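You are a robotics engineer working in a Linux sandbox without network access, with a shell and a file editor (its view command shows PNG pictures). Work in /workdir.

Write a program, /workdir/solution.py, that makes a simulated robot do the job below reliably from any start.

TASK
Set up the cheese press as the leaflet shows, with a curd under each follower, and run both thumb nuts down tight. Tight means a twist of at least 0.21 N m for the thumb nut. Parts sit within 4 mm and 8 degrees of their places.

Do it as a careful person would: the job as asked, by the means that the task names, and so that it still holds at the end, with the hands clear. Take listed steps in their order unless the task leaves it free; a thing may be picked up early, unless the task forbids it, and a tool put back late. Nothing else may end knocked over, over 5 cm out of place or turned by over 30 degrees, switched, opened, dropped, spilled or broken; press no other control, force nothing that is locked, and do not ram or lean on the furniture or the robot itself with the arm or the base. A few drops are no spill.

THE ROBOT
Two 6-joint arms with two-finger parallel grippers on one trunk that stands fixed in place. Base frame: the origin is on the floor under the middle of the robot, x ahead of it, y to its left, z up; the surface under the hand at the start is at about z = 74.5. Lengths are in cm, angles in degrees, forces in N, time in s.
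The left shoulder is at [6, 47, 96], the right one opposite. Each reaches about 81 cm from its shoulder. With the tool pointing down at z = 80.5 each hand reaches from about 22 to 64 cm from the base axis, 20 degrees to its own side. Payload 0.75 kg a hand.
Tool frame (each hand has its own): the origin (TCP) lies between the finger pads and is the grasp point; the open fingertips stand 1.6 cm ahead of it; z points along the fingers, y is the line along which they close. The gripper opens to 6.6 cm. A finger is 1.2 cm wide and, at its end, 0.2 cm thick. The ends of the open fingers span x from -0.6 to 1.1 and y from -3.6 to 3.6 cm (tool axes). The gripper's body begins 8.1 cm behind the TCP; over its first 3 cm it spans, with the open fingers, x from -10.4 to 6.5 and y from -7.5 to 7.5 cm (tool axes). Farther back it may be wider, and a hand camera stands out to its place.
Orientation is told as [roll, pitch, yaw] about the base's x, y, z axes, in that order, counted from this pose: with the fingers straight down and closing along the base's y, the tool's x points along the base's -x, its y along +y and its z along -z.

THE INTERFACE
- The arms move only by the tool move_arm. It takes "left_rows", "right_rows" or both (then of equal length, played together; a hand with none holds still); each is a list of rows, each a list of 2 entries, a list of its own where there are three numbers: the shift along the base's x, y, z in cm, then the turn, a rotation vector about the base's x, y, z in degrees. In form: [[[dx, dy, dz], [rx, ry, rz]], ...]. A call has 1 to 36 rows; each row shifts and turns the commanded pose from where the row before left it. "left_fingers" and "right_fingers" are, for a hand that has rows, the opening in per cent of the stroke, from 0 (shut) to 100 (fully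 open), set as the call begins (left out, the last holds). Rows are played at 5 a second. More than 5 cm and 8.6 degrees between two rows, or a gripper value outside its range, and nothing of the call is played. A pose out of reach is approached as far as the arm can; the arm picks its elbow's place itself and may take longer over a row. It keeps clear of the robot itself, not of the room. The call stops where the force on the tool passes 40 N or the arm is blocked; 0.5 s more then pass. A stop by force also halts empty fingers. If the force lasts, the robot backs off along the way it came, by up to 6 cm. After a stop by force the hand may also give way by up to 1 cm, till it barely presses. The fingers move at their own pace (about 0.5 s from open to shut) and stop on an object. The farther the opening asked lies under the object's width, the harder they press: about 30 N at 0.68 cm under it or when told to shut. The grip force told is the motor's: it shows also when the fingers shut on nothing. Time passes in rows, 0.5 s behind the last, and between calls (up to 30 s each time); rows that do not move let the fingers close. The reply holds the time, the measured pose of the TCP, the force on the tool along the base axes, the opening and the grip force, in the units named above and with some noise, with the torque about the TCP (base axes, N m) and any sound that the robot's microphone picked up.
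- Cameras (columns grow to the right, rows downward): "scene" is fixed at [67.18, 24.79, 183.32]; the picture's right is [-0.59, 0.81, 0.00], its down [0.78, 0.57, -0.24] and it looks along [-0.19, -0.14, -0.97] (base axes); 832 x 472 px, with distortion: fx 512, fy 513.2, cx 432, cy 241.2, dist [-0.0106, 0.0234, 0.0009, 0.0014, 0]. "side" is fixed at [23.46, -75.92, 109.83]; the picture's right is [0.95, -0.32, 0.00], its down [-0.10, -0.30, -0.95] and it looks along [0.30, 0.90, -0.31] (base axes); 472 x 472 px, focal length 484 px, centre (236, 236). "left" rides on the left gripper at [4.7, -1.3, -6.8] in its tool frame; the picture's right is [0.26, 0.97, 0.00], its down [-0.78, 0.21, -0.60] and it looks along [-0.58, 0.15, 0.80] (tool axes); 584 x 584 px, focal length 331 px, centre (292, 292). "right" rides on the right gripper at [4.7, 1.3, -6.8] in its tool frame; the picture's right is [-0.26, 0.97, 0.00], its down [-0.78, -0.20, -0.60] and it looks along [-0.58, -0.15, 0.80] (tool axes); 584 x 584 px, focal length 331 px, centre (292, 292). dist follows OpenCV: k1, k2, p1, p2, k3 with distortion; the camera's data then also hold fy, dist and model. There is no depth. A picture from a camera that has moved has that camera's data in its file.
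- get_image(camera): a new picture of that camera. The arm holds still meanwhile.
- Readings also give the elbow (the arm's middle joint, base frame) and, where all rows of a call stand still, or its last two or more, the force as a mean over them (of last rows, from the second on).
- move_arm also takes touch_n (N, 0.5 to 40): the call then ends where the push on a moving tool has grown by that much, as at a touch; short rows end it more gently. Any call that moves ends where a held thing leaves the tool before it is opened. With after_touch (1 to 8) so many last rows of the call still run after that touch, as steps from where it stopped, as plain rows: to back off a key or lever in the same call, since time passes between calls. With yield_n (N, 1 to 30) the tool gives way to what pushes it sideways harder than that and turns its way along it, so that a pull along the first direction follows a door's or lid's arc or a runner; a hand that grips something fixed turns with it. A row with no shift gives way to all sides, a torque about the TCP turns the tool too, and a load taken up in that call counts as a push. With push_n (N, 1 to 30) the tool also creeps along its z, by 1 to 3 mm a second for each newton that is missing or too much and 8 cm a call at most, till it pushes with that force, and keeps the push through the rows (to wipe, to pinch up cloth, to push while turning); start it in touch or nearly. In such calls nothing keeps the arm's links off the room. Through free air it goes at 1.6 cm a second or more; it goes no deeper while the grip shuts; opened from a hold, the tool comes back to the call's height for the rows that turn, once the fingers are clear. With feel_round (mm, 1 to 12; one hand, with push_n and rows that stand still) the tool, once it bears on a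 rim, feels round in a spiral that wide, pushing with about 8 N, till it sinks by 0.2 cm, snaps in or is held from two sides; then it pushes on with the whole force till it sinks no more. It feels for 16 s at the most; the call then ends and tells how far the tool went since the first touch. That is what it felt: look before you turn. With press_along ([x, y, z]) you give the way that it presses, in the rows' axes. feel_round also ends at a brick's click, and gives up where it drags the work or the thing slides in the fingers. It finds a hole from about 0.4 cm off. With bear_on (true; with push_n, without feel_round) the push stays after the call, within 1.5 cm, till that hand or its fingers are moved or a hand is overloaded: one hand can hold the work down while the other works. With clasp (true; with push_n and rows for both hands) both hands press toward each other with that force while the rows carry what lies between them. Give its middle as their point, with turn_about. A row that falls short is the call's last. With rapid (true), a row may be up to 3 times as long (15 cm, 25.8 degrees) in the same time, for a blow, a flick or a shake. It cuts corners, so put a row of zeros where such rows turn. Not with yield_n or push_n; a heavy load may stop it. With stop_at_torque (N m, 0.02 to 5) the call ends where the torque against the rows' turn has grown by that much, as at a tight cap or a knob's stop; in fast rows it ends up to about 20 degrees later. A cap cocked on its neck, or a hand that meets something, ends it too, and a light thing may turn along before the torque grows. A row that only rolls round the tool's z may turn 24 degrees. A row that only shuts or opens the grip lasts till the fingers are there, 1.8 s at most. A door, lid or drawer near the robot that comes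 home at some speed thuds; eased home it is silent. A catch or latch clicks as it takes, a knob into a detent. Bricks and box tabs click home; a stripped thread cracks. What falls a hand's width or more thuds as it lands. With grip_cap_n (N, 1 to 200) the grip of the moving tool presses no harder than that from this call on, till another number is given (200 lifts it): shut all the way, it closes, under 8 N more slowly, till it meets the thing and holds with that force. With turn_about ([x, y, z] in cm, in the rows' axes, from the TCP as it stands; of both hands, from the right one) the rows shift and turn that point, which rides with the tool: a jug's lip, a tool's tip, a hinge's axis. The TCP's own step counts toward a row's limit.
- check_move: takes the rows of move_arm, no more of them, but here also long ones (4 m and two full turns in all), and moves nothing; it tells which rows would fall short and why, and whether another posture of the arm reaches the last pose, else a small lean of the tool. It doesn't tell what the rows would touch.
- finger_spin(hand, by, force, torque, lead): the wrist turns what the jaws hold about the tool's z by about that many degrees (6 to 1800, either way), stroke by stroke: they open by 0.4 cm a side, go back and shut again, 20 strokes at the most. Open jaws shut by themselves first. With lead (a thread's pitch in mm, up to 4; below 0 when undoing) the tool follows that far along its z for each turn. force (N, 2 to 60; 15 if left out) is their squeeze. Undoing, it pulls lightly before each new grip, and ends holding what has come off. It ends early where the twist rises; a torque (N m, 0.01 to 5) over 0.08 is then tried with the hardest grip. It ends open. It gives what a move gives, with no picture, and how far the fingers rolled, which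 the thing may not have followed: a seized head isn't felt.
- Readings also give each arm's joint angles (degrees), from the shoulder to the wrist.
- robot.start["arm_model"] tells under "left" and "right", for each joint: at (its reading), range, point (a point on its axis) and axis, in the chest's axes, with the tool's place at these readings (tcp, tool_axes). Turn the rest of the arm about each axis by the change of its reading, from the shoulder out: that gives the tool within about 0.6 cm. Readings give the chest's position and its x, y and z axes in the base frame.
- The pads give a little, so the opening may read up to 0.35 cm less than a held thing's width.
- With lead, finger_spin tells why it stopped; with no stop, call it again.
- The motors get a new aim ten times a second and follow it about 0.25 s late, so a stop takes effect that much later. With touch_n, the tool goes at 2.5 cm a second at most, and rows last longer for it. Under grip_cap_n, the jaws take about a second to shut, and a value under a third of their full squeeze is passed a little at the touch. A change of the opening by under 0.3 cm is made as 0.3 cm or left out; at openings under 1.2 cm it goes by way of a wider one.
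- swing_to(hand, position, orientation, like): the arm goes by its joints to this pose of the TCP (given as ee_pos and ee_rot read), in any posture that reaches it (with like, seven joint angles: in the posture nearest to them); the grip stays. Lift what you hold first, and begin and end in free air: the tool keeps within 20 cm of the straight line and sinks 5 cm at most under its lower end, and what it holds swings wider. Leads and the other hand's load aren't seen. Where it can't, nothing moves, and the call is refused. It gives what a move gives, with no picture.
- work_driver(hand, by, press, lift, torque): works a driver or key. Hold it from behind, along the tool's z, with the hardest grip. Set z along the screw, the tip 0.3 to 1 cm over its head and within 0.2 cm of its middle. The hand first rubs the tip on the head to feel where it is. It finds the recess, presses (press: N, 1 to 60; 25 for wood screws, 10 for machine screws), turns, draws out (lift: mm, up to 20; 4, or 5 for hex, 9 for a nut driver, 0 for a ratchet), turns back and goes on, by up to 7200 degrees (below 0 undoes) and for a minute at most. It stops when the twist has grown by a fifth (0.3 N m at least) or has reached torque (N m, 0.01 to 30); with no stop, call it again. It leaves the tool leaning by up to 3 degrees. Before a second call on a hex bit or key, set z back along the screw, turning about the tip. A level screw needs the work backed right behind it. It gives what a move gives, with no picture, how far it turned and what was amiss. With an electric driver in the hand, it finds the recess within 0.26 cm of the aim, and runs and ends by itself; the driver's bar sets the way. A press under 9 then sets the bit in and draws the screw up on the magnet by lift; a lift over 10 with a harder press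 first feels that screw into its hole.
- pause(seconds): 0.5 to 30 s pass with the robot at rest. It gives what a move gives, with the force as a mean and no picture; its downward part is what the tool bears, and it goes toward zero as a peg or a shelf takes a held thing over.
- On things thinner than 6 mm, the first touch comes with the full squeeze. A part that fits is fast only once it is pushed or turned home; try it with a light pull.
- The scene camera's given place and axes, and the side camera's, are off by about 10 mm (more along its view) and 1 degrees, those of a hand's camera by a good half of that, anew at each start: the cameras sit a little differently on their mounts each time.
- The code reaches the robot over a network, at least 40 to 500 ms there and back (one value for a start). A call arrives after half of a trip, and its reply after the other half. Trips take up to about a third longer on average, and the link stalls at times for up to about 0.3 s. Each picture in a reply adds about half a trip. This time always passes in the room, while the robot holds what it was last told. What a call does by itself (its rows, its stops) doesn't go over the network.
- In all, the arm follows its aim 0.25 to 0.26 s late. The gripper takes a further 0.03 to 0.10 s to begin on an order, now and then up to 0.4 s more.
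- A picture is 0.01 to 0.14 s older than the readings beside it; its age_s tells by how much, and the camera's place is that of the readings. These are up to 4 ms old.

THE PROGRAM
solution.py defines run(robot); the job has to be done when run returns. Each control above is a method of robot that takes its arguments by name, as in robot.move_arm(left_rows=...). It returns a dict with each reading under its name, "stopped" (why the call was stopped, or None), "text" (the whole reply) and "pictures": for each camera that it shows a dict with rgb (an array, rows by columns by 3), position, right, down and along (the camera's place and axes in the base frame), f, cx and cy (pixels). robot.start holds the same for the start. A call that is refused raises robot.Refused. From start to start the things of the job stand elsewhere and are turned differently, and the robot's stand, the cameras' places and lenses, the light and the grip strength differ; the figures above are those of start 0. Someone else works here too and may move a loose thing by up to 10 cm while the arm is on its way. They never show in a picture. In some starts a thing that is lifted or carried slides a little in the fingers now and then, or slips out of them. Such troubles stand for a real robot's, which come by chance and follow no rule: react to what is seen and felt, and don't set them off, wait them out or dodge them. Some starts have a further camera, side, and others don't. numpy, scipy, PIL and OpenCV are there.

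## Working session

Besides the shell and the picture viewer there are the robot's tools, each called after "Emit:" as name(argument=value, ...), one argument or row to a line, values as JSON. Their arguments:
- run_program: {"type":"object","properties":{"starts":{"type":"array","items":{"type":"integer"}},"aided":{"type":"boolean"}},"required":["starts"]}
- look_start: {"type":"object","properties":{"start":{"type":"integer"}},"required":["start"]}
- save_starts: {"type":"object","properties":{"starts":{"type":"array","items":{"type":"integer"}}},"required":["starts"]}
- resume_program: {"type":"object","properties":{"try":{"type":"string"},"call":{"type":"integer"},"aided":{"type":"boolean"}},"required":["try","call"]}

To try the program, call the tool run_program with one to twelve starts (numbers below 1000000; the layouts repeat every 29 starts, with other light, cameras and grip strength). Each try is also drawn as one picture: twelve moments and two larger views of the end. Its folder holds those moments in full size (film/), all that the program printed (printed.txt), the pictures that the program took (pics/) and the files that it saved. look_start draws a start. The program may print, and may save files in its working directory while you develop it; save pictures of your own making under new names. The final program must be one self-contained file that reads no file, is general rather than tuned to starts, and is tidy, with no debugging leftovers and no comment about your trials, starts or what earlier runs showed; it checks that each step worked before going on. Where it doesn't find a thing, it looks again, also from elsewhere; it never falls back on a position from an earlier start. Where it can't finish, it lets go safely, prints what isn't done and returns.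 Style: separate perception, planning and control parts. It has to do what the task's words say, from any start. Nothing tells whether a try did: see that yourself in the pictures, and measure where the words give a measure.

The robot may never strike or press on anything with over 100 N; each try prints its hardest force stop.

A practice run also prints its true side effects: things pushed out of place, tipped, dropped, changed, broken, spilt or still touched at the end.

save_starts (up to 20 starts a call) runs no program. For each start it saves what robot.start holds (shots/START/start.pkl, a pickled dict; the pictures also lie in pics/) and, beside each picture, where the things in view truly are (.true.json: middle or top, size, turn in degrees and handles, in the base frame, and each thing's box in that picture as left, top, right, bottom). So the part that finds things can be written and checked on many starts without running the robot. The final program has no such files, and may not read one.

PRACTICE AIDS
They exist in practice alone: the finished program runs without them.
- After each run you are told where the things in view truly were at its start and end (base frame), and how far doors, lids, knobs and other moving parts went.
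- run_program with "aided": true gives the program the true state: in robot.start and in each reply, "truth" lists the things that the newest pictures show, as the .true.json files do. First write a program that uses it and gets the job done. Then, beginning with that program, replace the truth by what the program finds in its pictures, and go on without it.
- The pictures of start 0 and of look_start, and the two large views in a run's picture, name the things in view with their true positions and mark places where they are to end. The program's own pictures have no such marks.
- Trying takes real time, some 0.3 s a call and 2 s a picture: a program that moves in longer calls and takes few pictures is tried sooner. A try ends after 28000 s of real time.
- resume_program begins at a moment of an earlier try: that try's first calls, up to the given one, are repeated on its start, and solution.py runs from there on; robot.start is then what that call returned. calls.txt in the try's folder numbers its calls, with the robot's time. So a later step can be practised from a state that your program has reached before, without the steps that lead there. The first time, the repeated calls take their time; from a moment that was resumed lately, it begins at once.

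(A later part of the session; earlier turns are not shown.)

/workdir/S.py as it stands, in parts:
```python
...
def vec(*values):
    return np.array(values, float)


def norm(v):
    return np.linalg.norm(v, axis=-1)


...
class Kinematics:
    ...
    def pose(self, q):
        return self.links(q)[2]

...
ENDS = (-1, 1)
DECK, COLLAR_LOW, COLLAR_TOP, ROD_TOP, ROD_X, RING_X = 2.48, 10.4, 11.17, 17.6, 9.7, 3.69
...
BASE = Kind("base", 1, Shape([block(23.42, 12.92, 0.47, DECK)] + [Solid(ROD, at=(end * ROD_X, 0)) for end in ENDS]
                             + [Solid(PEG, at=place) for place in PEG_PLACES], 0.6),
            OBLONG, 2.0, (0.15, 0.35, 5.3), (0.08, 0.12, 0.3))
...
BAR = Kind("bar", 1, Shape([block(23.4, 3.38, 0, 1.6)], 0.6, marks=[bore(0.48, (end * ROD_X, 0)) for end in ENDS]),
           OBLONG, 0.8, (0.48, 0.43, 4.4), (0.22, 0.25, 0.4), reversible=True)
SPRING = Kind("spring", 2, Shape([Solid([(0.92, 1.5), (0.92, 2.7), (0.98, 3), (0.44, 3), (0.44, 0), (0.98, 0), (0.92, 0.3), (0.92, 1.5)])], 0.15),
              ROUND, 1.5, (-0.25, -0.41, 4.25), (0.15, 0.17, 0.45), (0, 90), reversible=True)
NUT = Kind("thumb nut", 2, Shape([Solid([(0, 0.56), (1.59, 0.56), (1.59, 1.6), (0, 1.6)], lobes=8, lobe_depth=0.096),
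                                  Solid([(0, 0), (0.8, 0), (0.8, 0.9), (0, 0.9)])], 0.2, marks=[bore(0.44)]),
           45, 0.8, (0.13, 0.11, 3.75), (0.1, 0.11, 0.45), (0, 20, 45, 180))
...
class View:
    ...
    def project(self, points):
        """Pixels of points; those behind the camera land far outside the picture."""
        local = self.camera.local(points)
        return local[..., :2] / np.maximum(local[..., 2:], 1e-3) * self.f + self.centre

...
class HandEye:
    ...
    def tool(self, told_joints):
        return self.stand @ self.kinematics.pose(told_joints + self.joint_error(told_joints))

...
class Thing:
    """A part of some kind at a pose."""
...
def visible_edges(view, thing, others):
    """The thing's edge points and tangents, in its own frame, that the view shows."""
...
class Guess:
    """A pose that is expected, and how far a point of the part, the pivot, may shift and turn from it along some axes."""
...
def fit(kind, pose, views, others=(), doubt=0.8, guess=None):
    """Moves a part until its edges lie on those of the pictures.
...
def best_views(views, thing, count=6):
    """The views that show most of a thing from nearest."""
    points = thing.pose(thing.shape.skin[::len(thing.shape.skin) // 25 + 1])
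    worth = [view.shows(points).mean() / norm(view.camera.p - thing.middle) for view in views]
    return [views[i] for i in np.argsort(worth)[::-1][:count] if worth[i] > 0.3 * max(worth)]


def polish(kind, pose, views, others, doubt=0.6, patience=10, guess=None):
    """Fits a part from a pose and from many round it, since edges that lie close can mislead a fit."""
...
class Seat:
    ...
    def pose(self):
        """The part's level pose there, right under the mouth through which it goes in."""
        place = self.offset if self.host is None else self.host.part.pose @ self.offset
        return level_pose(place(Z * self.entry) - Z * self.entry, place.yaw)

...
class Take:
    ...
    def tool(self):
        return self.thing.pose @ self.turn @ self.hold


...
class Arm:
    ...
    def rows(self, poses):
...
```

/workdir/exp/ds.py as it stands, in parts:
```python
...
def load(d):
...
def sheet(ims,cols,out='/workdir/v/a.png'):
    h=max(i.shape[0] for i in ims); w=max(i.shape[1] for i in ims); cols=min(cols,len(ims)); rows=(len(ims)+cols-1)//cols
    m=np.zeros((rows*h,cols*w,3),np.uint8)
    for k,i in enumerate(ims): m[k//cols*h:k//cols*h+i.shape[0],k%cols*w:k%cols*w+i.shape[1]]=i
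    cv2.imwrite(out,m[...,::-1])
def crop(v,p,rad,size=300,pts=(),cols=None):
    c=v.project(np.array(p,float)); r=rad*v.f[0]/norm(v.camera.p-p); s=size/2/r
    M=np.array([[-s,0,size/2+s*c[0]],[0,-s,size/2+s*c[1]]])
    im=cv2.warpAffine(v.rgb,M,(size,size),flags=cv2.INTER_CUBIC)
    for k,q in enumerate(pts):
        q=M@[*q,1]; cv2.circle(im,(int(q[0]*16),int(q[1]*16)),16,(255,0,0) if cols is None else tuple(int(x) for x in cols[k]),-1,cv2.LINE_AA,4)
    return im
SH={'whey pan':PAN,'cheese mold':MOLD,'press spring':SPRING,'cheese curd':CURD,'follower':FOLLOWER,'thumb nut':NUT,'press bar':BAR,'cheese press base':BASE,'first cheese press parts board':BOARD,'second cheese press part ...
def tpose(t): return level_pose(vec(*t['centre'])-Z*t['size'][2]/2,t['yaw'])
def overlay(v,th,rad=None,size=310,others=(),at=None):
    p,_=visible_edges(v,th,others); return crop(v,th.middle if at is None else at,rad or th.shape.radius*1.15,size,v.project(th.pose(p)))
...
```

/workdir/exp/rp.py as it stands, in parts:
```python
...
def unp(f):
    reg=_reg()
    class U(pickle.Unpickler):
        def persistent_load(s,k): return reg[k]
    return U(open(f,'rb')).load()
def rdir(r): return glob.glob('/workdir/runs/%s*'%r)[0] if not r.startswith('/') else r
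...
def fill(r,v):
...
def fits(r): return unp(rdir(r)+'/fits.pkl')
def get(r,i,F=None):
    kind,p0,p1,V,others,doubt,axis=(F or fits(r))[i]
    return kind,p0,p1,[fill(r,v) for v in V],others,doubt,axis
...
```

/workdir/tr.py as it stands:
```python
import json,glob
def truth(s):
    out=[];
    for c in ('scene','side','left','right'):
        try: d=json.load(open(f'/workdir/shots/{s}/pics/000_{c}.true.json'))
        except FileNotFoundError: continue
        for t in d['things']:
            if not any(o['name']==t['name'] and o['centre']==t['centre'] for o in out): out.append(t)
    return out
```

View /workdir/v/a.png

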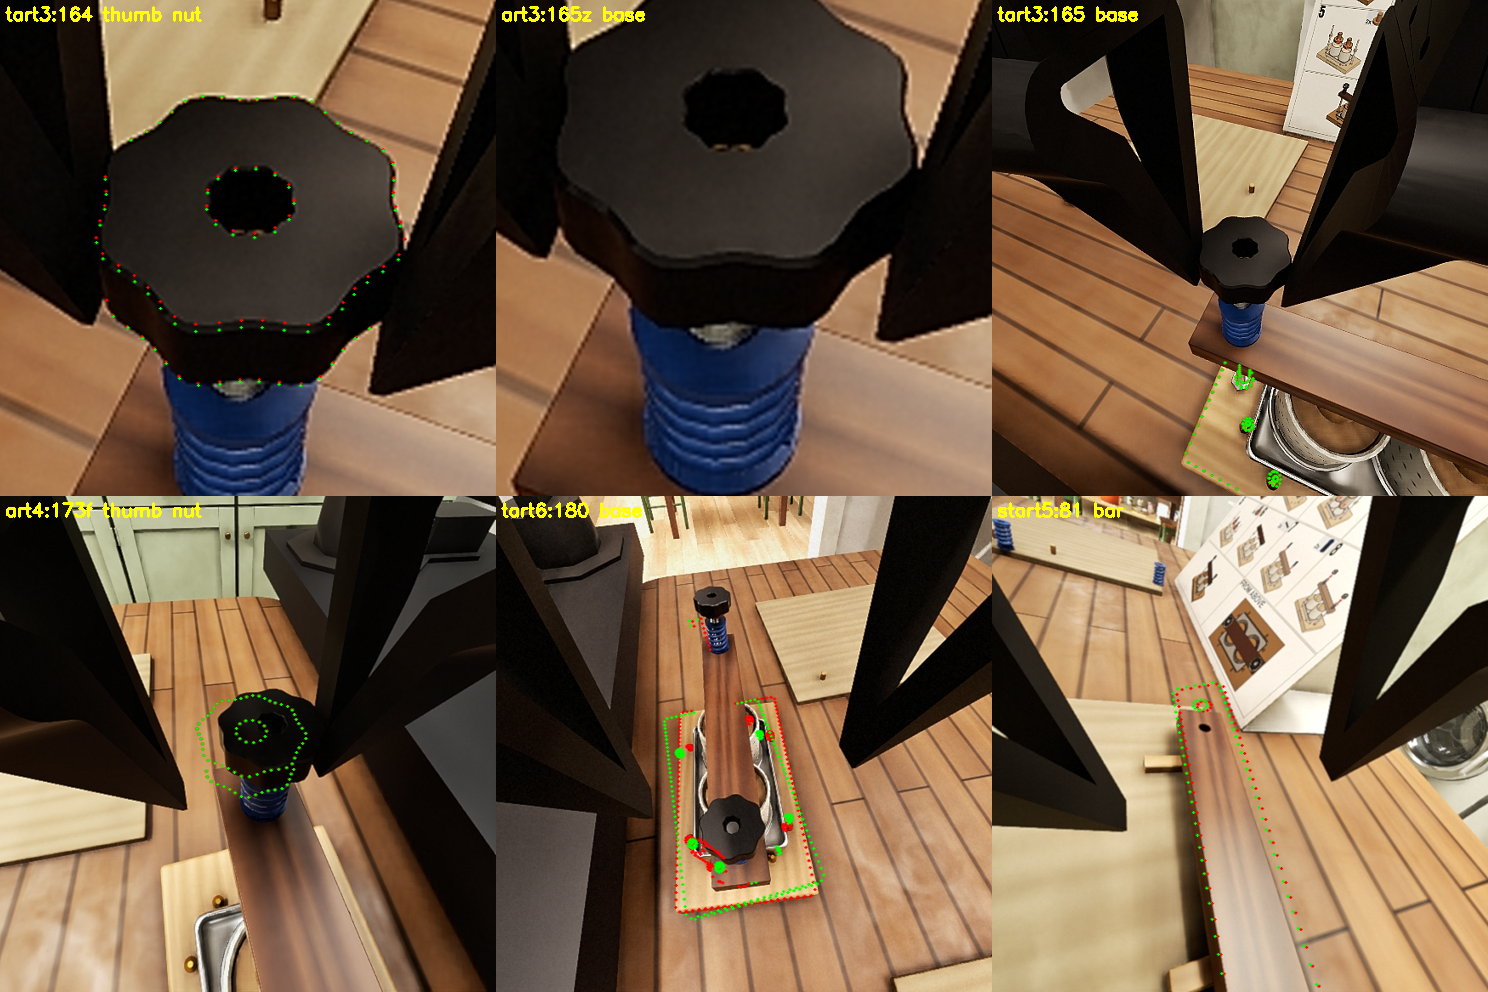

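```bash
cd /workdir; export OMP_NUM_THREADS=1; cat exp/ds.py | head -60; cat exp/b5.py; grep -E "calibrate|identify bar|^  bar" runs/027_start5/dev.txt | head -20; ls runs/027_start5/*.pkl | tr '\n' ' '
```

```text
import sys,pickle,time; sys.path.insert(0,'/workdir')
from S import *
from tr import truth
np.set_printoptions(precision=2,suppress=True,linewidth=200)
def load(d):
    sh=pickle.load(open(d+'/shots.pkl','rb')); er=pickle.load(open(d+'/errors.pkl','rb'))
    eyes=[HandEye(Kinematics((6,y,96)),None) for y in (47,-47)]
    for e,x in zip(eyes,er): e.errors=x; e.stand=Pose(er[2],er[3])
    V=[]
    for s in sh:
        e=eyes[int(s[0])]; e.told_mount=e.told_mount or e.kinematics.pose(s[1]).inverse()@told_camera(s[2]); v=View(s[2],e,s[3] if len(s)>3 else 6.6)
        v.tag=s[4] if len(s)>4 else 'survey'; v.hand=HANDS[int(s[0])]
        if len(s)>5: v.right=eyes[1].tool(s[5])
        V.append(v)
    return V
def sheet(ims,cols,out='/workdir/v/a.png'):
    h=max(i.shape[0] for i in ims); w=max(i.shape[1] for i in ims); cols=min(cols,len(ims)); rows=(len(ims)+cols-1)//cols
    m=np.zeros((rows*h,cols*w,3),np.uint8)
    for k,i in enumerate(ims): m[k//cols*h:k//cols*h+i.shape[0],k%cols*w:k%cols*w+i.shape[1]]=i
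    cv2.imwrite(out,m[...,::-1])
def crop(v,p,rad,size=300,pts=(),cols=None):
    c=v.project(np.array(p,float)); r=rad*v.f[0]/norm(v.camera.p-p); s=size/2/r
    M=np.array([[-s,0,size/2+s*c[0]],[0,-s,size/2+s*c[1]]])
    im=cv2.warpAffine(v.rgb,M,(size,size),flags=cv2.INTER_CUBIC)
    for k,q in enumerate(pts):
        q=M@[*q,1]; cv2.circle(im,(int(q[0]*16),int(q[1]*16)),16,(255,0,0) if cols is None else tuple(int(x) for x in cols[k]),-1,cv2.LINE_AA,4)
    return im
SH={'whey pan':PAN,'cheese mold':MOLD,'press spring':SPRING,'cheese curd':CURD,'follower':FOLLOWER,'thumb nut':NUT,'press bar':BAR,'cheese press base':BASE,'first cheese press parts board':BOARD,'second cheese press parts board':BOARD}
def tpose(t): return level_pose(vec(*t['centre'])-Z*t['size'][2]/2,t['yaw'])
def overlay(v,th,rad=None,size=310,others=(),at=None):
    p,_=visible_edges(v,th,others); return crop(v,th.middle if at is None else at,rad or th.shape.radius*1.15,size,v.project(th.pose(p)))
def rect(v,pose,z,hx,hy,res=40,grid=True):
    xs,ys=np.arange(-hx,hx,1/res),np.arange(hy,-hy,-1/res); P=np.stack([*np.meshgrid(xs,ys),np.full((len(ys),len(xs)),z)],-1)
    im=cv2.remap(v.rgb,v.project(pose(P)).astype(np.float32),None,cv2.INTER_CUBIC)
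    if grid:
        for a in range(-int(hx),int(hx)+1):
            for b in range(-int(hy),int(hy)+1): cv2.circle(im,(int((a+hx)*res),int((hy-b)*res)),2 if a%5==0 and b%5==0 else 1,(0,0,255),-1)
    return im
from ref import *
for s in map(int,sys.argv[1:]):
    V=load(f'runs/011_start{s}'); t0=time.time(); R=Relief(V); known=[]; ts=[]; ref=[Thing(SH[n],p) for n,p,_,_ in reference(s)]; line=''
    for k in KINDS:
        t1=time.time(); F=search(k,k.count,V,R,known); X_=F[k.count:]; F=F[:k.count]; known+=F; line+=''.join(' (next %.2f)'%x.support for x in X_); ts.append(round(time.time()-t1,1))
        if len(F)<k.count: line+=f' MISSING {k.name}'
        for f in F:
            if k is LEAFLET: line+=' leaf %.2f %s %.0f %.0f'%(f.support,f.middle.round(0),f.pose.yaw,f.pose.tilt); continue
            r=min([r for r in ref if r.kind is k],key=lambda r:norm(r.middle-f.middle)); a=angle_between(r.pose.axis,f.pose.axis); a=min(a,180-a) if k.reversible else a
            d=norm(r.middle-f.middle); line+=' %s %.2f'%(k.name[:3],f.support)+(' [OFF %.1f cm %.0f deg tilt %.0f]'%(d,a,r.pose.tilt) if d>.2 or a>4 else '')
    print(s,line,'t %.0f'%(time.time()-t0),flush=True)
print(ts)
calibrate 317
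    identify bar [ 63.  -25.5  76.3] -> None
    identify bar [52.25 54.25 74.5 ] -> None
    identify bar [ 63.25 -27.5   74.5 ] -> None
    identify bar [47.5 62.5 74.5] -> None
    identify bar [19.75 14.   74.5 ] -> None
    identify bar [ 64.   -22.25  74.5 ] -> None
    identify bar [ 20.   -13.25  74.5 ] -> None
    identify bar [ 62.   -23.25  76.3 ] -> None
calibrate 520
    identify bar [ 63.  -25.5  76.3] -> None
    identify bar [ 64.   -22.25  74.5 ] -> None
    identify bar [ 62.   -23.25  76.3 ] -> None
    identify bar [18.25 14.   74.5 ] -> None
    identify bar [19.25 16.   74.5 ] -> None
    identify bar [ 63.25 -27.5   74.5 ] -> None
    identify bar [19.75 19.   76.3 ] -> None
    identify bar [ 19.5 -13.   75.4] -> None
calibrate 566
    identify bar [ 63.  -25.5  76.3] -> [ 64.23 -25.51  78.3 ] 0.36
runs/027_start5/ck_121.pkl runs/027_start5/ck_152.pkl runs/027_start5/ck_184.pkl runs/027_start5/ck_208.pkl runs/027_start5/ck_234.pkl runs/027_start5/ck_264.pkl runs/027_start5/ck_294.pkl runs/027_start5/ck_322.pkl runs/027_start5/ck_347.pkl runs/027_start5/ck_352.pkl runs/027_start5/ck_395.pkl runs/027_start5/ck_399.pkl runs/027_start5/ck_522.pkl runs/027_start5/ck_646.pkl runs/027_start5/fits.pkl runs/027_start5/log.pkl runs/027_start5/plays.pkl runs/027_start5/survey_121.pkl runs/027_start5/survey_41.pkl runs/027_start5/survey_80.pkl 
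```

```bash
cd /workdir; export OMP_NUM_THREADS=1; cat >> exp/rp.py <<'E'
E
cat > exp/sv.py <<'E'
from rp import *
def survey(r,k=0):
    f=sorted(glob.glob(rdir(r)+'/survey_*.pkl'),key=lambda f:int(f.split('_')[-1][:-4]))[k]
    return [fill(r,v) for v in unp(f)]
def true_things(r):
    s=int(rdir(r).split('start')[-1]); st,log=pickle.load(open(rdir(r)+'/log.pkl','rb')); out={}
    for rep in [st]+[c[2] for c in log[:41]]:
        for t in rep.get('truth') or []:
            n=t['name']
            if n in SH: out[(n,tuple(np.round(t.get('centre',t.get('middle')),0)))]=t
    return list(out.values())
if __name__=='__main__':
    r=sys.argv[1]; V=survey(r); T=true_things(r)
    t=[t for t in T if t['name']=='press bar'][0]; print(t)
    th=Thing(BAR,tpose(t)); B=best_views(V,th)
    for s in (0,):
        p,sup=fit(BAR,th.pose,B,[],0.7); print(p.p,p.tilt,sup); p,sup=polish(BAR,p,B,[]); print(p.p,p.tilt,sup)
    sheet([overlay(v,Thing(BAR,p),size=496) for v in B],3)
E
python exp/sv.py 027_start5
```

```text
{'name': 'press bar', 'centre': [64.6, -25.5, 77.1], 'size': [23.5, 3.4, 1.6], 'yaw': 88.0, 'tilt': 0, 'foot_top_z': [76.3, 77.9]}
[ 64.36 -25.56  76.26] 1.0117513618642429 0.5153016983767305
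[ 64.37 -25.57  76.27] 1.4744595388387232 0.5179668957760563
```

View /workdir/v/a.png

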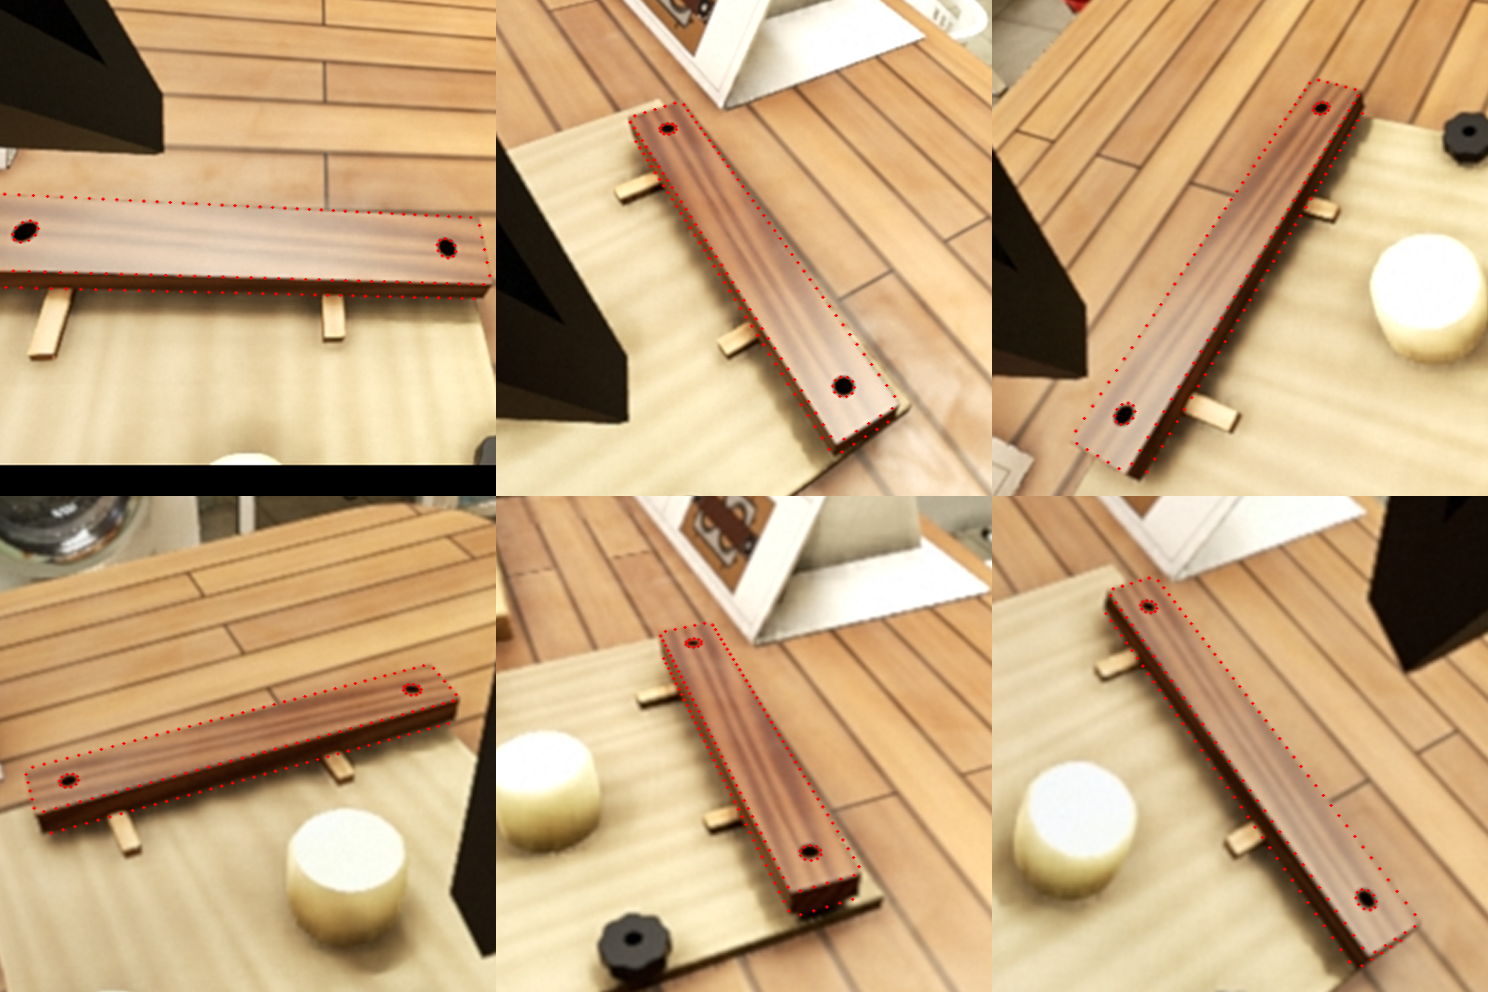

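```bash
cd /workdir; export OMP_NUM_THREADS=1; grep -v "stopped: None" runs/027_start3/dev.txt | sed -n '/PUT thumb nut/,$p' | grep -E "base  |PUT|TIGHT|SETBACK|fit.*thumb nut n" | sed -E 's/ +/ /g' | cut -c1-125 | awk 'NR>8' | head -48; python - <<'E'
import re,glob
for d in sorted(glob.glob('runs/027*')):
    tot=None; out=[]
    for l in open(d+'/dev.txt'):
        m=re.match(r'\s+roll (\S+) open (\S+) -> j6 (\S+) twist (\S+)',l)
        if 'TIGHTEN' in l: 
            if tot is not None: out.append(round(tot))
            tot=0
        if m:
            by,op,j6,tw=map(float,m.groups())
            if op==0 and tot is None: out.append('p%d'%by)
            elif op==0: tot+=j6-last
            last=j6
    print(d,out,tot)
E
```

```text
 fit#151 thumb nut n1 sup 0.61 moved [-0.04 -0.04 -0.01] turned [-0.2 0.1 -0.5] tilt 43.7 at [ 54.41 -39.11 75.7 ]
 fit#152 thumb nut n2 sup 0.59 moved [-0.02 0. -0.01] turned [-0.4 0.1 -0.1] tilt 43.2 at [ 54.4 -39.11 75.69]
 fit#153 thumb nut n1 sup 0.28 moved [ 0.16 -0.04 0.02] turned [-1.1 0.5 -0.4] tilt 42.1 at [ 54.54 -39.1 77.66]
[519 1152s] PUT thumb nut lean 29 roll -0 p [-0.29 -0.12 1.77] to [40. 2. 74.5] RELAY cost 1.6
 fit#154 thumb nut n1 sup 0.48 moved [ 0.03 -0.12 -0.07] turned [-0. -0.1 -0. ] tilt 0.3 at [40.03 1.88 75.23]
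 PUT off [ 0.03 -0.12 -0.07] tilt 0.3
 fit#155 thumb nut n1 sup 0.81 moved [ 0.04 -0. 0.02] turned [ 0.5 0.8 -0.2] tilt 1.1 at [40.08 1.88 75.25]
 fit#156 thumb nut n2 sup 0.81 moved [-0.01 0. 0.01] turned [0.4 0.7 0. ] tilt 1.9 at [40.07 1.88 75.26]
 fit#157 thumb nut n1 sup 0.55 moved [ 0.04 -0.01 0.06] turned [ 0.3 -0.2 -0. ] tilt 1.9 at [39.94 1.96 77.2 ]
[543 1214s] PUT thumb nut lean 0 roll -0 p [-0.16 -0.04 1.63] to [28.9 14.39 91.39] cost 0.0
 fit#158 thumb nut n1 sup 0.74 moved [-0. 0. 0.] turned [-0.1 0.5 0. ] tilt 0.9 at [29.04 14.48 96.23]
 fit#159 base n1 sup 0.71 moved [ 0.02 -0.08 -0.02] turned [ 0. -0. -0.1] tilt 0.2 at [29.27 4.62 83.02]
 fit#160 thumb nut n1 sup 0.75 moved [-0.01 -0. 0.01] turned [ 0. 0.2 -0. ] tilt 0.7 at [28.92 14.28 93.85]
 fit#161 base n2 sup 0.72 moved [-0. 0.01 0.01] turned [0. 0. 0.1] tilt 0.2 at [29.26 4.63 83.03]
 fit#162 thumb nut n1 sup 0.74 moved [ 0.01 0.01 -0.02] turned [-0.3 0.9 0.1] tilt 1.0 at [28.91 14.3 93.46]
 fit#163 base n2 sup 0.58 moved [ 0.01 -0.01 -0. ] turned [ 0. 0. -0.] tilt 0.2 at [29.27 4.62 83.02]
 fit#164 thumb nut n1 sup 0.72 moved [-0.01 -0.01 0.03] turned [-1. 2.4 0. ] tilt 2.8 at [28.84 14.39 93.33]
 fit#165 base n2 sup 0.58 moved [-0. -0. -0.] turned [ 0. 0. -0.] tilt 0.2 at [29.27 4.62 83.02]
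 fit#166 thumb nut n1 sup 0.65 moved [-0. -0. 0.02] turned [-0.8 2.6 -0.3] tilt 2.9 at [28.78 14.24 93.6 ]
 fit#167 base n2 sup 0.58 moved [-0. 0. -0.] turned [ 0. 0. -0.] tilt 0.2 at [29.27 4.62 83.02]
 fit#168 thumb nut n1 sup 0.59 moved [ 0.05 0.01 -0.03] turned [ 0. 0.5 -0. ] tilt 0.6 at [28.96 14.4 93.31]
 fit#169 base n2 sup 0.60 moved [0. 0. 0.] turned [ 0. 0. -0.] tilt 0.2 at [29.27 4.62 83.02]
[577 1282s] SETBACK the thumb nut does not go into its place
[578 1284s] PUT thumb nut lean 7 roll 1 p [-0.29 -0.07 1.59] to [36. 24. 74.5] RELAY cost 0.1
 fit#170 thumb nut n1 sup 0.74 moved [ 0.05 0.26 -0.03] turned [0.9 0.4 0.1] tilt 1.2 at [36.05 24.26 75.27]
 PUT off [ 0.04 0.27 -0.03] tilt 1.2
 fit#171 base n5 sup 0.64 moved [-0.16 0.18 0.04] turned [0. 0. 0.8] tilt 0.2 at [29.12 4.8 83.06]
 fit#172 thumb nut n6 sup 0.78 moved [0.01 0.02 0.02] turned [-0.2 0.1 0.1] tilt 1.1 at [36.06 24.28 75.29]
 fit#173 thumb nut n2 sup 0.47 moved [-0.08 0.08 -0.01] turned [ 0.2 -0.3 -0.1] tilt 0.5 at [29.42 -4.84 92.24]
 base [29.12 4.8 83.06] yaw 93 tilt 0 sup 0.64
 fit#175 thumb nut n1 sup 0.81 moved [-0.01 -0.01 0. ] turned [-0.6 0.5 0.4] tilt 1.2 at [36.05 24.27 75.29]
 fit#176 thumb nut n2 sup 0.81 moved [-0. -0.01 -0.01] turned [-0.6 0.5 0.2] tilt 1.7 at [36.05 24.26 75.28]
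 fit#177 thumb nut n1 sup 0.61 moved [0.01 0.02 0.01] turned [ 0. 0. -0.] tilt 1.9 at [36.03 24.38 77.33]
[640 1430s] PUT thumb nut lean 0 roll 0 p [ 0.01 -0.01 1.98] to [28.65 14.46 91.43] cost 0.0
 fit#178 thumb nut n1 sup 0.81 moved [ 0.01 0.01 -0.01] turned [-0.3 0.9 -0.6] tilt 0.9 at [28.73 14.53 95.62]
 fit#179 base n1 sup 0.78 moved [ 0.03 -0.03 0.14] turned [-0.1 0.1 0.1] tilt 0.0 at [29.14 4.77 83.2 ]
 fit#180 thumb nut n1 sup 0.81 moved [-0. -0. -0.] turned [-0.1 0.1 -0. ] tilt 0.2 at [28.71 14.49 93.87]
 fit#181 base n2 sup 0.76 moved [0. 0.02 0. ] turned [-0. -0. -0.] tilt 0.0 at [29.14 4.78 83.2 ]
 fit#182 base n1 sup 0.74 moved [ 0.03 0.06 -0.05] turned [ 0. -0. -0.1] tilt 0.1 at [29.18 4.85 83.15]
 fit#183 thumb nut n1 sup 0.78 moved [ 0.14 0.06 -0.03] turned [-0.6 -0.4 -0.4] tilt 2.7 at [28.79 14.52 92.33]
 PUT off [-0.01 -0.1 0.02] tilt 2.7
[652 1456s] TIGHTEN
 fit#184 thumb nut n1 sup 0.64 moved [ 0. 0.03 -0.03] turned [ 0.2 0.1 -0.2] tilt 0.2 at [29.49 -4.75 92.33]
 fit#185 thumb nut n2 sup 0.61 moved [-0.01 0.01 -0.04] turned [-0.1 -0. -0.2] tilt 0.1 at [29.49 -4.75 92.28]
 fit#186 thumb nut n1 sup 0.40 moved [ 0.01 -0.12 -0.03] turned [0. 0. 0.3] tilt 0.2 at [29.5 -4.87 92.16]
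 fit#187 thumb nut n1 sup 0.39 moved [-0.02 -0.11 -0. ] turned [-0. 0. 1.5] tilt 0.2 at [29.47 -4.97 92.07]
 fit#188 thumb nut n1 sup 0.39 moved [ 0.07 -0.06 0.01] turned [-0. 0.1 1.1] tilt 0.1 at [29.54 -5.04 91.99]
 fit#189 thumb nut n1 sup 0.39 moved [-0.01 0. -0. ] turned [-0. 0.1 1.3] tilt 0.1 at [29.53 -5.04 91.89]
runs/027_start1 ['p199', 'p196', 1972, 1980] 16.19999999999999
runs/027_start2 [] None
runs/027_start3 ['p199', 'p196', 1974, 1982] 27.799999999999997
runs/027_start4 ['p207', 'p228', 1611, 343, 1945] 6.600000000000023
runs/027_start5 [] None
runs/027_start6 ['p208', 'p219'] 1962.7999999999997
```

```bash
cd /workdir; cat exp/d4.py; cat plot.py | head -30
```

```text
from rp import *
from plot import plots
R=[]
for r in sys.argv[1:]:
  for d in glob.glob('runs/%s*'%r):
    for hand,free,loaded,before,path,aim,after,call in unp(d+'/plays.pkl'):
        if not free: continue
        q=after; way=path[-1]-([before]+path)[max(0,len(path)-4)]
        up=np.sin(np.radians(q[1]+11.2)); fo=np.sin(np.radians(q[1]+q[2])); ha=np.sin(np.radians(q[1]+q[2]+q[4]))
        R.append([hand=='left',loaded,up,fo,ha,*way,*(aim-after),*(after-before),len(path)])
R=np.array(R,float); np.save('v/R.npy',R); print(len(R))
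im=np.full((700,1500,3),255,np.uint8)
for j in range(6):
    x={1:R[:,2]+.5*R[:,3],2:R[:,3]+.3*R[:,4],4:R[:,4]}.get(j,R[:,2]+.5*R[:,3]); ox,oy=(j%3)*500,(j//3)*350
    for v in (-2,-1,0,1,2): cv2.line(im,(ox+10,int(oy+175-v*65)),(ox+490,int(oy+175-v*65)),(200,200,200) if v else (0,0,0))
    cv2.putText(im,'j%d x %.2f..%.2f'%(j,x.min(),x.max()),(ox+20,oy+20),0,.5,(0,0,0))
    for xi,row in zip(x,R):
        if abs(row[17+j])<.3 or abs(row[5+j])<.05: continue
        c=(255,0,0) if row[5+j]>0 else (0,0,255); p=(int(ox+20+460*(xi-x.min())/np.ptp(x)),int(oy+175-65*row[11+j]))
        cv2.circle(im,p,5 if row[1] else 3,c,-1 if row[0] else 1)
cv2.imwrite('v/a.png',im[...,::-1])
from PIL import Image,ImageDraw
import numpy as np
def plots(panels,out='v/a.png',cols=3,w=520,h=400):
    rows=(len(panels)+cols-1)//cols; im=Image.new('RGB',(cols*w,rows*h),'white'); d=ImageDraw.Draw(im)
    for k,(title,series) in enumerate(panels):
        xs=np.concatenate([s[0] for s in series]); ys=np.concatenate([s[1] for s in series]); x0,y0=k%cols*w,k//cols*h
        f=lambda x,y:(x0+20+(w-40)*(x-xs.min())/(np.ptp(xs)+1e-9),y0+h-20-(h-50)*(y-ys.min())/(np.ptp(ys)+1e-9))
        d.rectangle([x0,y0,x0+w,y0+h],outline='gray'); d.text((x0+5,y0+5),f'{title} x[{xs.min():.2f},{xs.max():.2f}] y[{ys.min():.2f},{ys.max():.2f}]',fill='black')
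        for s,c in zip(series,['blue','red','green','orange','purple','black']*5):
            P=[f(x,y) for x,y in zip(s[0],s[1])]
            if len(s)<3: d.line(P,fill=c)
            for x,y in P: d.ellipse([x-1.5,y-1.5,x+1.5,y+1.5],fill=c)
    im.save(out)
```

```bash
cd /workdir; export OMP_NUM_THREADS=1; cat > exp/t2.py <<'E'
from rp import *
r='027_start3'; F=fits(r); ims=[]
for i in (159,161,163,169,179,181):
    kind,p0,p1,V,others,doubt,axis=get(r,i,F); v=V[-1]
    c=min((p1([e*ROD_X,0,ROD_TOP]) for e in ENDS),key=lambda p:norm(p-v.tool.p))
    sp=min([t for t in others if t.kind is SPRING],key=lambda t:norm(t.middle-c))
    p,s=polish(SPRING,sp.pose,[v],[o for o in others if o is not sp]+[Thing(BASE,p1)],0.4,4,Guess(sp.pose,(.3,.3,.03),.3,SPRING.shape.middle))
    print(i,c,sp.pose.p,p.p,s,v.joints)
    pts=v.project(p1(visible_edges(v,Thing(kind,p1),others)[0])); q=v.project(p(visible_edges(v,Thing(SPRING,p),[o for o in others if o is not sp])[0]))
    ims.append(crop(v,c-Z,3.2,496,np.vstack([pts,q]),[(255,0,0)]*len(pts)+[(0,255,0)]*len(q)))
sheet(ims,3)
E
python exp/t2.py; grep -v "stopped: None" runs/027_start3/dev.txt | sed -n '/fit#156/,/fit#163/p' | sed -E 's/ +/ /g' | cut -c1-130 | grep -v fit
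```

```text
159 [28.93 14.3  91.83] [28.97 14.4  87.61] [29.07 14.39 87.61] 0.7384452112191185 [-54.19   8.46  96.59  -0.12  75.53 -64.48]
161 [28.92 14.31 91.84] [29.   14.32 87.6 ] [28.98 14.35 87.6 ] 0.5418776223374185 [-54.51  10.02  99.22  -0.02  71.4  -64.93]
163 [28.94 14.3  91.84] [28.99 14.33 87.61] [28.72 14.47 87.61] 0.5242147137853922 [-54.63  10.77  98.93   0.19  71.81 -64.91]
169 [28.94 14.29 91.84] [29.   14.31 87.61] [28.71 14.46 87.61] 0.5639610769837267 [-57.71   9.89 100.83   6.8   69.62 -70.84]
179 [28.68 14.45 92.  ] [28.65 14.4  87.93] [28.66 14.41 87.93] 0.8172044230950463 [-54.24   9.17  96.06  -0.26  76.68 -35.12]
181 [28.68 14.47 92.  ] [28.66 14.38 88.05] [28.63 14.43 88.05] 0.6926813874242492 [-54.78   9.88  98.59   0.73  73.   -36.69]
 settle left: 1 calls, miss 0.17 -> 0.07 off [-0. 0.08 -0.04] rot [0.2 0.4 0.1]
 play [536 1203s] left rows 5 free False at [40. 1.98 76.12] off [-0.1 0.11 -0.29] F [5.1, -6.0, 0.0]
 play [537 1205s] left rows 1 free False at [39.98 1.99 76.08] off [-0.1 0.11 -0.38] F [8.9, -11.7, 2.5]
 play [538 1206s] left rows 1 free False at [40.02 1.96 76.11] off [-0.04 0.08 -0.35] F [-5.3, 6.1, 0.6]
 play [539 1208s] left rows 1 free False at [40. 1.97 76.09] off [-0.09 0.11 -0.36] F [6.1, -6.7, 0.0]
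 width [(3.07, 32.7)]
 play [541 1212s] left rows 5 free True at [39.82 2.32 77.16] off [-0.16 0.37 -1.2 ] F [8.3, -10.1, -3.3]
[543 1214s] PUT thumb nut lean 0 roll -0 p [-0.16 -0.04 1.63] to [28.9 14.39 91.39] cost 0.0
 play [544 1222s] left rows 27 free True at [28.83 14.47 97.05] off [0.09 0.12 0.58] F [3.4, -5.5, 1.5]
 settle left: 1 calls, miss 0.08 -> 0.04 off [ 0.02 0.02 -0.08] rot [-0. -0.1 -0. ]
 play [550 1232s] left rows 4 free False at [28.77 14.3 93.29] off [ 0.04 -0.04 0.63] F [-1.8, 2.3, 7.7]
```

View /workdir/v/a.png

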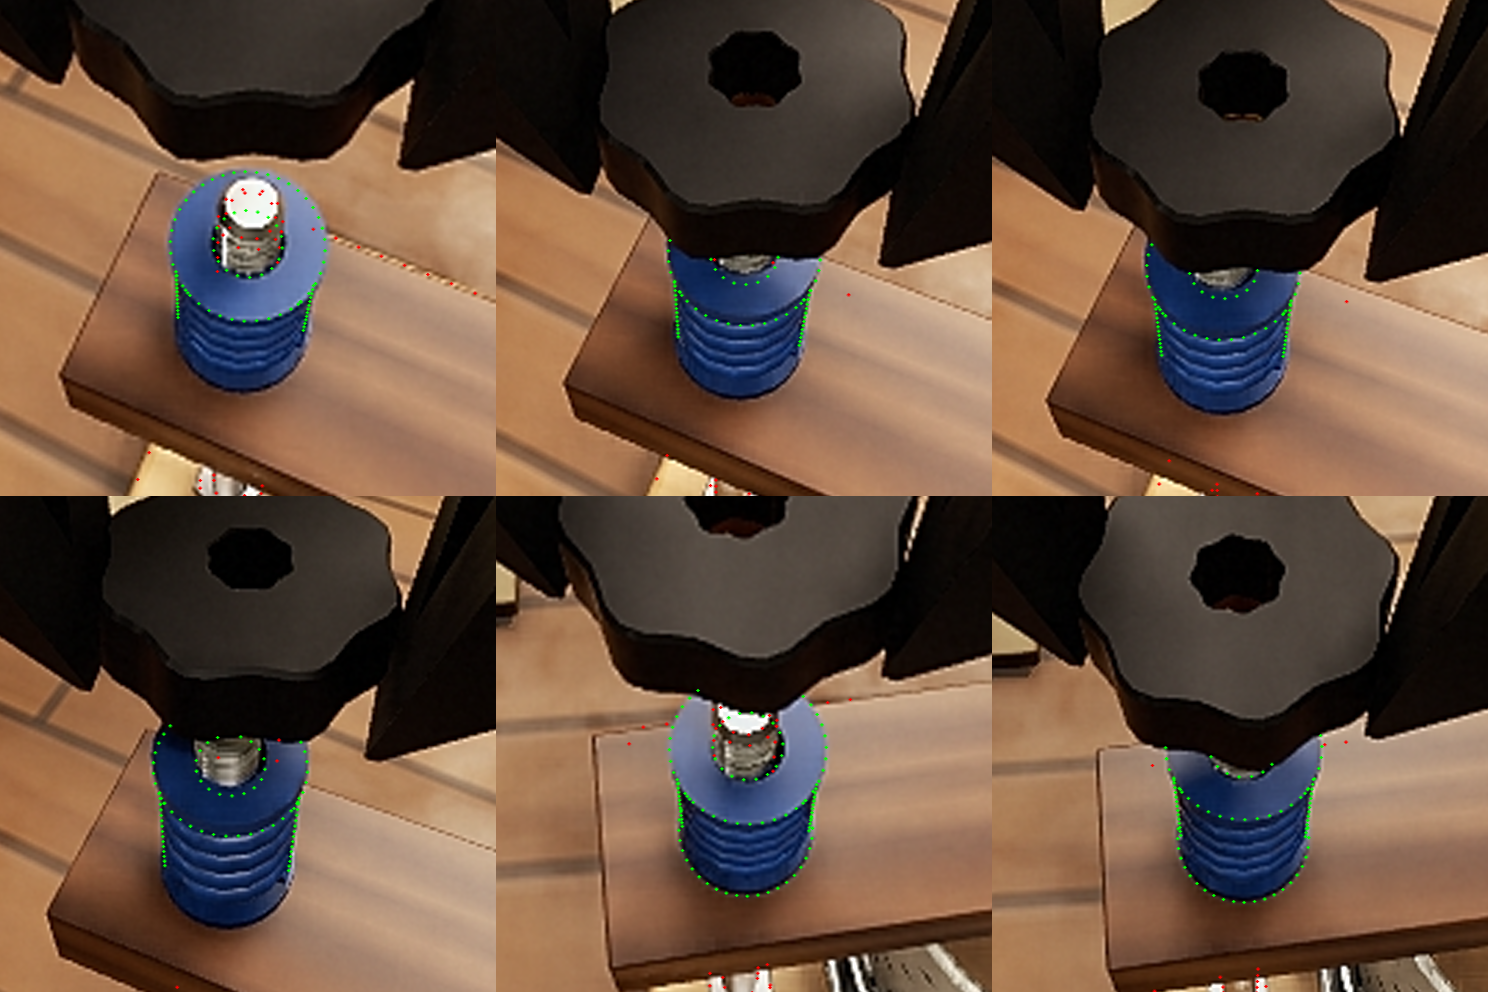

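```bash
cd /workdir; export OMP_NUM_THREADS=1; cat > exp/t3.py <<'E'
"""per arm: estimate minus truth of things at rest, by kind"""
from sv import *
for d in sorted(glob.glob('/workdir/runs/%s*'%sys.argv[1])):
    F=fits(d); st,log=pickle.load(open(d+'/log.pkl','rb')); rows={}
    for kind,p0,p1,V,others,doubt,_ in F:
        if len(V)>2: continue
        v=V[-1]; T=[t for t in log[v.index-1][2].get('truth') or [] if SH.get(t['name']) is kind and t.get('tilt',0)<3]
        if not T: continue
        m=p1(kind.shape.middle); e=min((m-vec(*t['centre']) for t in T),key=norm)
        if norm(e)>2: continue
        where='press' if m[0]<36 and abs(m[1])<20 else 'table'
        k='base' if kind is BASE else 'spr/nut' if kind in (SPRING,NUT) else 'other'
        rows.setdefault((where,k,'L' if v.eye.kinematics.shoulder[1]>0 else 'R'),[]).append(e)
    print(d[-10:])
    for k in sorted(rows):
        if k[0]=='press' or k[1]=='other': print('   ',k,len(rows[k]),np.median(rows[k],0),np.std(rows[k],0))
E
python exp/t3.py 027
```

```text
027_start1
    ('press', 'base', 'L') 21 [ 0.09 -0.04 -0.13] [0.04 0.04 0.07]
    ('press', 'base', 'R') 21 [ 0.06 -0.   -0.2 ] [0.01 0.04 0.04]
    ('press', 'other', 'L') 8 [ 0.13 -0.01 -0.04] [0.03 0.04 0.05]
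    ('press', 'other', 'R') 23 [ 0.1   0.02 -0.14] [0.04 0.07 0.05]
    ('press', 'spr/nut', 'L') 19 [ 0.13 -0.07  0.03] [0.03 0.04 0.06]
    ('press', 'spr/nut', 'R') 17 [ 0.11  0.02 -0.06] [0.03 0.03 0.05]
    ('table', 'other', 'L') 5 [ 0.13 -0.01 -0.09] [0.01 0.02 0.03]
    ('table', 'other', 'R') 10 [ 0.09 -0.05  0.  ] [0.03 0.06 0.03]
027_start2
    ('press', 'base', 'L') 10 [-0.1  -0.36 -0.1 ] [0.03 0.03 0.07]
    ('press', 'base', 'R') 7 [-0.15 -0.36 -0.01] [0.02 0.03 0.04]
    ('press', 'other', 'L') 9 [-0.14 -0.3  -0.  ] [0.04 0.04 0.06]
    ('press', 'other', 'R') 2 [-0.25 -0.4  -0.04] [0.01 0.   0.03]
    ('table', 'other', 'L') 6 [-0.26 -0.2  -0.12] [0.02 0.05 0.08]
    ('table', 'other', 'R') 6 [-0.15 -0.3   0.08] [0.03 0.05 0.03]
027_start3
    ('press', 'base', 'L') 32 [ 0.18 -0.27 -0.23] [0.04 0.08 0.06]
    ('press', 'base', 'R') 25 [ 0.11 -0.16 -0.26] [0.02 0.06 0.04]
    ('press', 'other', 'L') 12 [ 0.17 -0.3  -0.09] [0.05 0.04 0.02]
    ('press', 'other', 'R') 24 [ 0.07 -0.26 -0.14] [0.12 0.08 0.05]
    ('press', 'spr/nut', 'L') 26 [ 0.32 -0.33 -0.05] [0.1  0.05 0.08]
    ('press', 'spr/nut', 'R') 20 [-0.11 -0.23 -0.13] [0.11 0.05 0.06]
    ('table', 'other', 'L') 12 [ 0.5  -0.61 -0.11] [0.16 0.1  0.04]
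    ('table', 'other', 'R') 12 [-0.27 -0.69 -0.02] [0.07 0.15 0.03]
027_start4
    ('press', 'base', 'L') 21 [ 0.94  0.14 -0.32] [0.04 0.05 0.02]
    ('press', 'base', 'R') 21 [ 0.92  0.35 -0.33] [0.05 0.05 0.03]
    ('press', 'other', 'L') 7 [ 0.93  0.19 -0.31] [0.06 0.03 0.06]
    ('press', 'other', 'R') 26 [ 0.91  0.4  -0.26] [0.04 0.09 0.08]
    ('press', 'spr/nut', 'L') 18 [ 0.8   0.09 -0.17] [0.09 0.05 0.07]
    ('press', 'spr/nut', 'R') 20 [ 0.86  0.44 -0.2 ] [0.14 0.06 0.04]
    ('table', 'other', 'L') 7 [ 0.63  0.25 -0.14] [0.09 0.09 0.18]
    ('table', 'other', 'R') 7 [ 0.87  0.31 -0.12] [0.02 0.06 0.02]
027_start5
    ('press', 'base', 'L') 10 [-0.4   0.04 -0.14] [0.05 0.04 0.12]
    ('press', 'base', 'R') 13 [-0.34 -0.01 -0.01] [0.04 0.05 0.06]
    ('press', 'other', 'L') 7 [-0.36  0.05 -0.12] [0.05 0.07 0.06]
    ('press', 'other', 'R') 20 [-0.28 -0.02  0.11] [0.06 0.09 0.07]
    ('table', 'other', 'L') 5 [-0.27  0.02 -0.  ] [0.01 0.04 0.04]
    ('table', 'other', 'R') 9 [-0.22 -0.11  0.04] [0.03 0.03 0.48]
027_start6
    ('press', 'base', 'L') 20 [ 0.17  0.27 -0.05] [0.04 0.03 0.04]
    ('press', 'base', 'R') 23 [ 0.17  0.28 -0.08] [0.18 0.05 0.02]
    ('press', 'other', 'L') 8 [ 0.17  0.3  -0.04] [0.02 0.03 0.03]
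    ('press', 'other', 'R') 29 [ 0.16  0.28 -0.  ] [0.03 0.03 0.12]
    ('press', 'spr/nut', 'L') 10 [0.09 0.27 0.06] [0.1  0.03 0.06]
    ('press', 'spr/nut', 'R') 14 [0.24 0.28 0.02] [0.64 0.19 0.18]
    ('table', 'other', 'L') 13 [-0.11  0.5  -0.01] [0.09 0.06 0.04]
    ('table', 'other', 'R') 13 [0.48 0.46 0.02] [0.06 0.11 0.06]
```

```bash
cd /workdir; cat exp/tune.py
```

```text
from rp import *
def tune(make,x,data,steps=(.08,.04,.02),names=None):
    """data: list of (pose, views, others); maximises mean support over outline parameters"""
    x=np.array(x,float); poses=[d[0] for d in data]
    def ev(x,update=False):
        k=make(x); r=[]
        for j,(p,V,o) in enumerate(data):
            q,s=fit(k,poses[j],V,o,.08,Guess(poses[j],.15,1.0,k.shape.middle)); r.append(s)
            if update: poses[j]=q
        return np.mean(r)
    best=ev(x,True); best=ev(x,True); print('start %.3f'%best,x)
    for h in steps:
        for rep in range(2):
            for i in range(len(x)):
                for sg in (1,-1):
                    while True:
                        y=x.copy(); y[i]+=sg*h; s=ev(y)
                        if s>best+.001: best,x=s,y
                        else: break
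            best=ev(x,True)
        print('%.2f %.3f'%(h,best),x)
    return x
if __name__=='__main__':
    F=fits('016'); data=[]
    for i in (1,6,11,16,4,9,14,23):
        kind,p0,p1,V,others,doubt,axis=get('016',i,F); data.append((p1,V,others))
    def make(x):
        ro,zt,rc,zw,ri,fl,ti,to,rx,tz=x
        ring=[(ro,fl),(ro,zt),(rc,zt),(ri,zw),(ri,fl)]; tray=[(0,0),(.4,0),(to,.2),(to,tz),(ti,tz),(ti,fl),(0,fl)]
        return Kind('p',1,Shape([Solid(tray,(7.14,3.86))]+[Solid(ring,at=(e*rx,0)) for e in ENDS],.7),180)
    tune(make,[3.54,1.2,3.34,1.0,3.14,.5,.4,.6,3.69,1.6],data)
```

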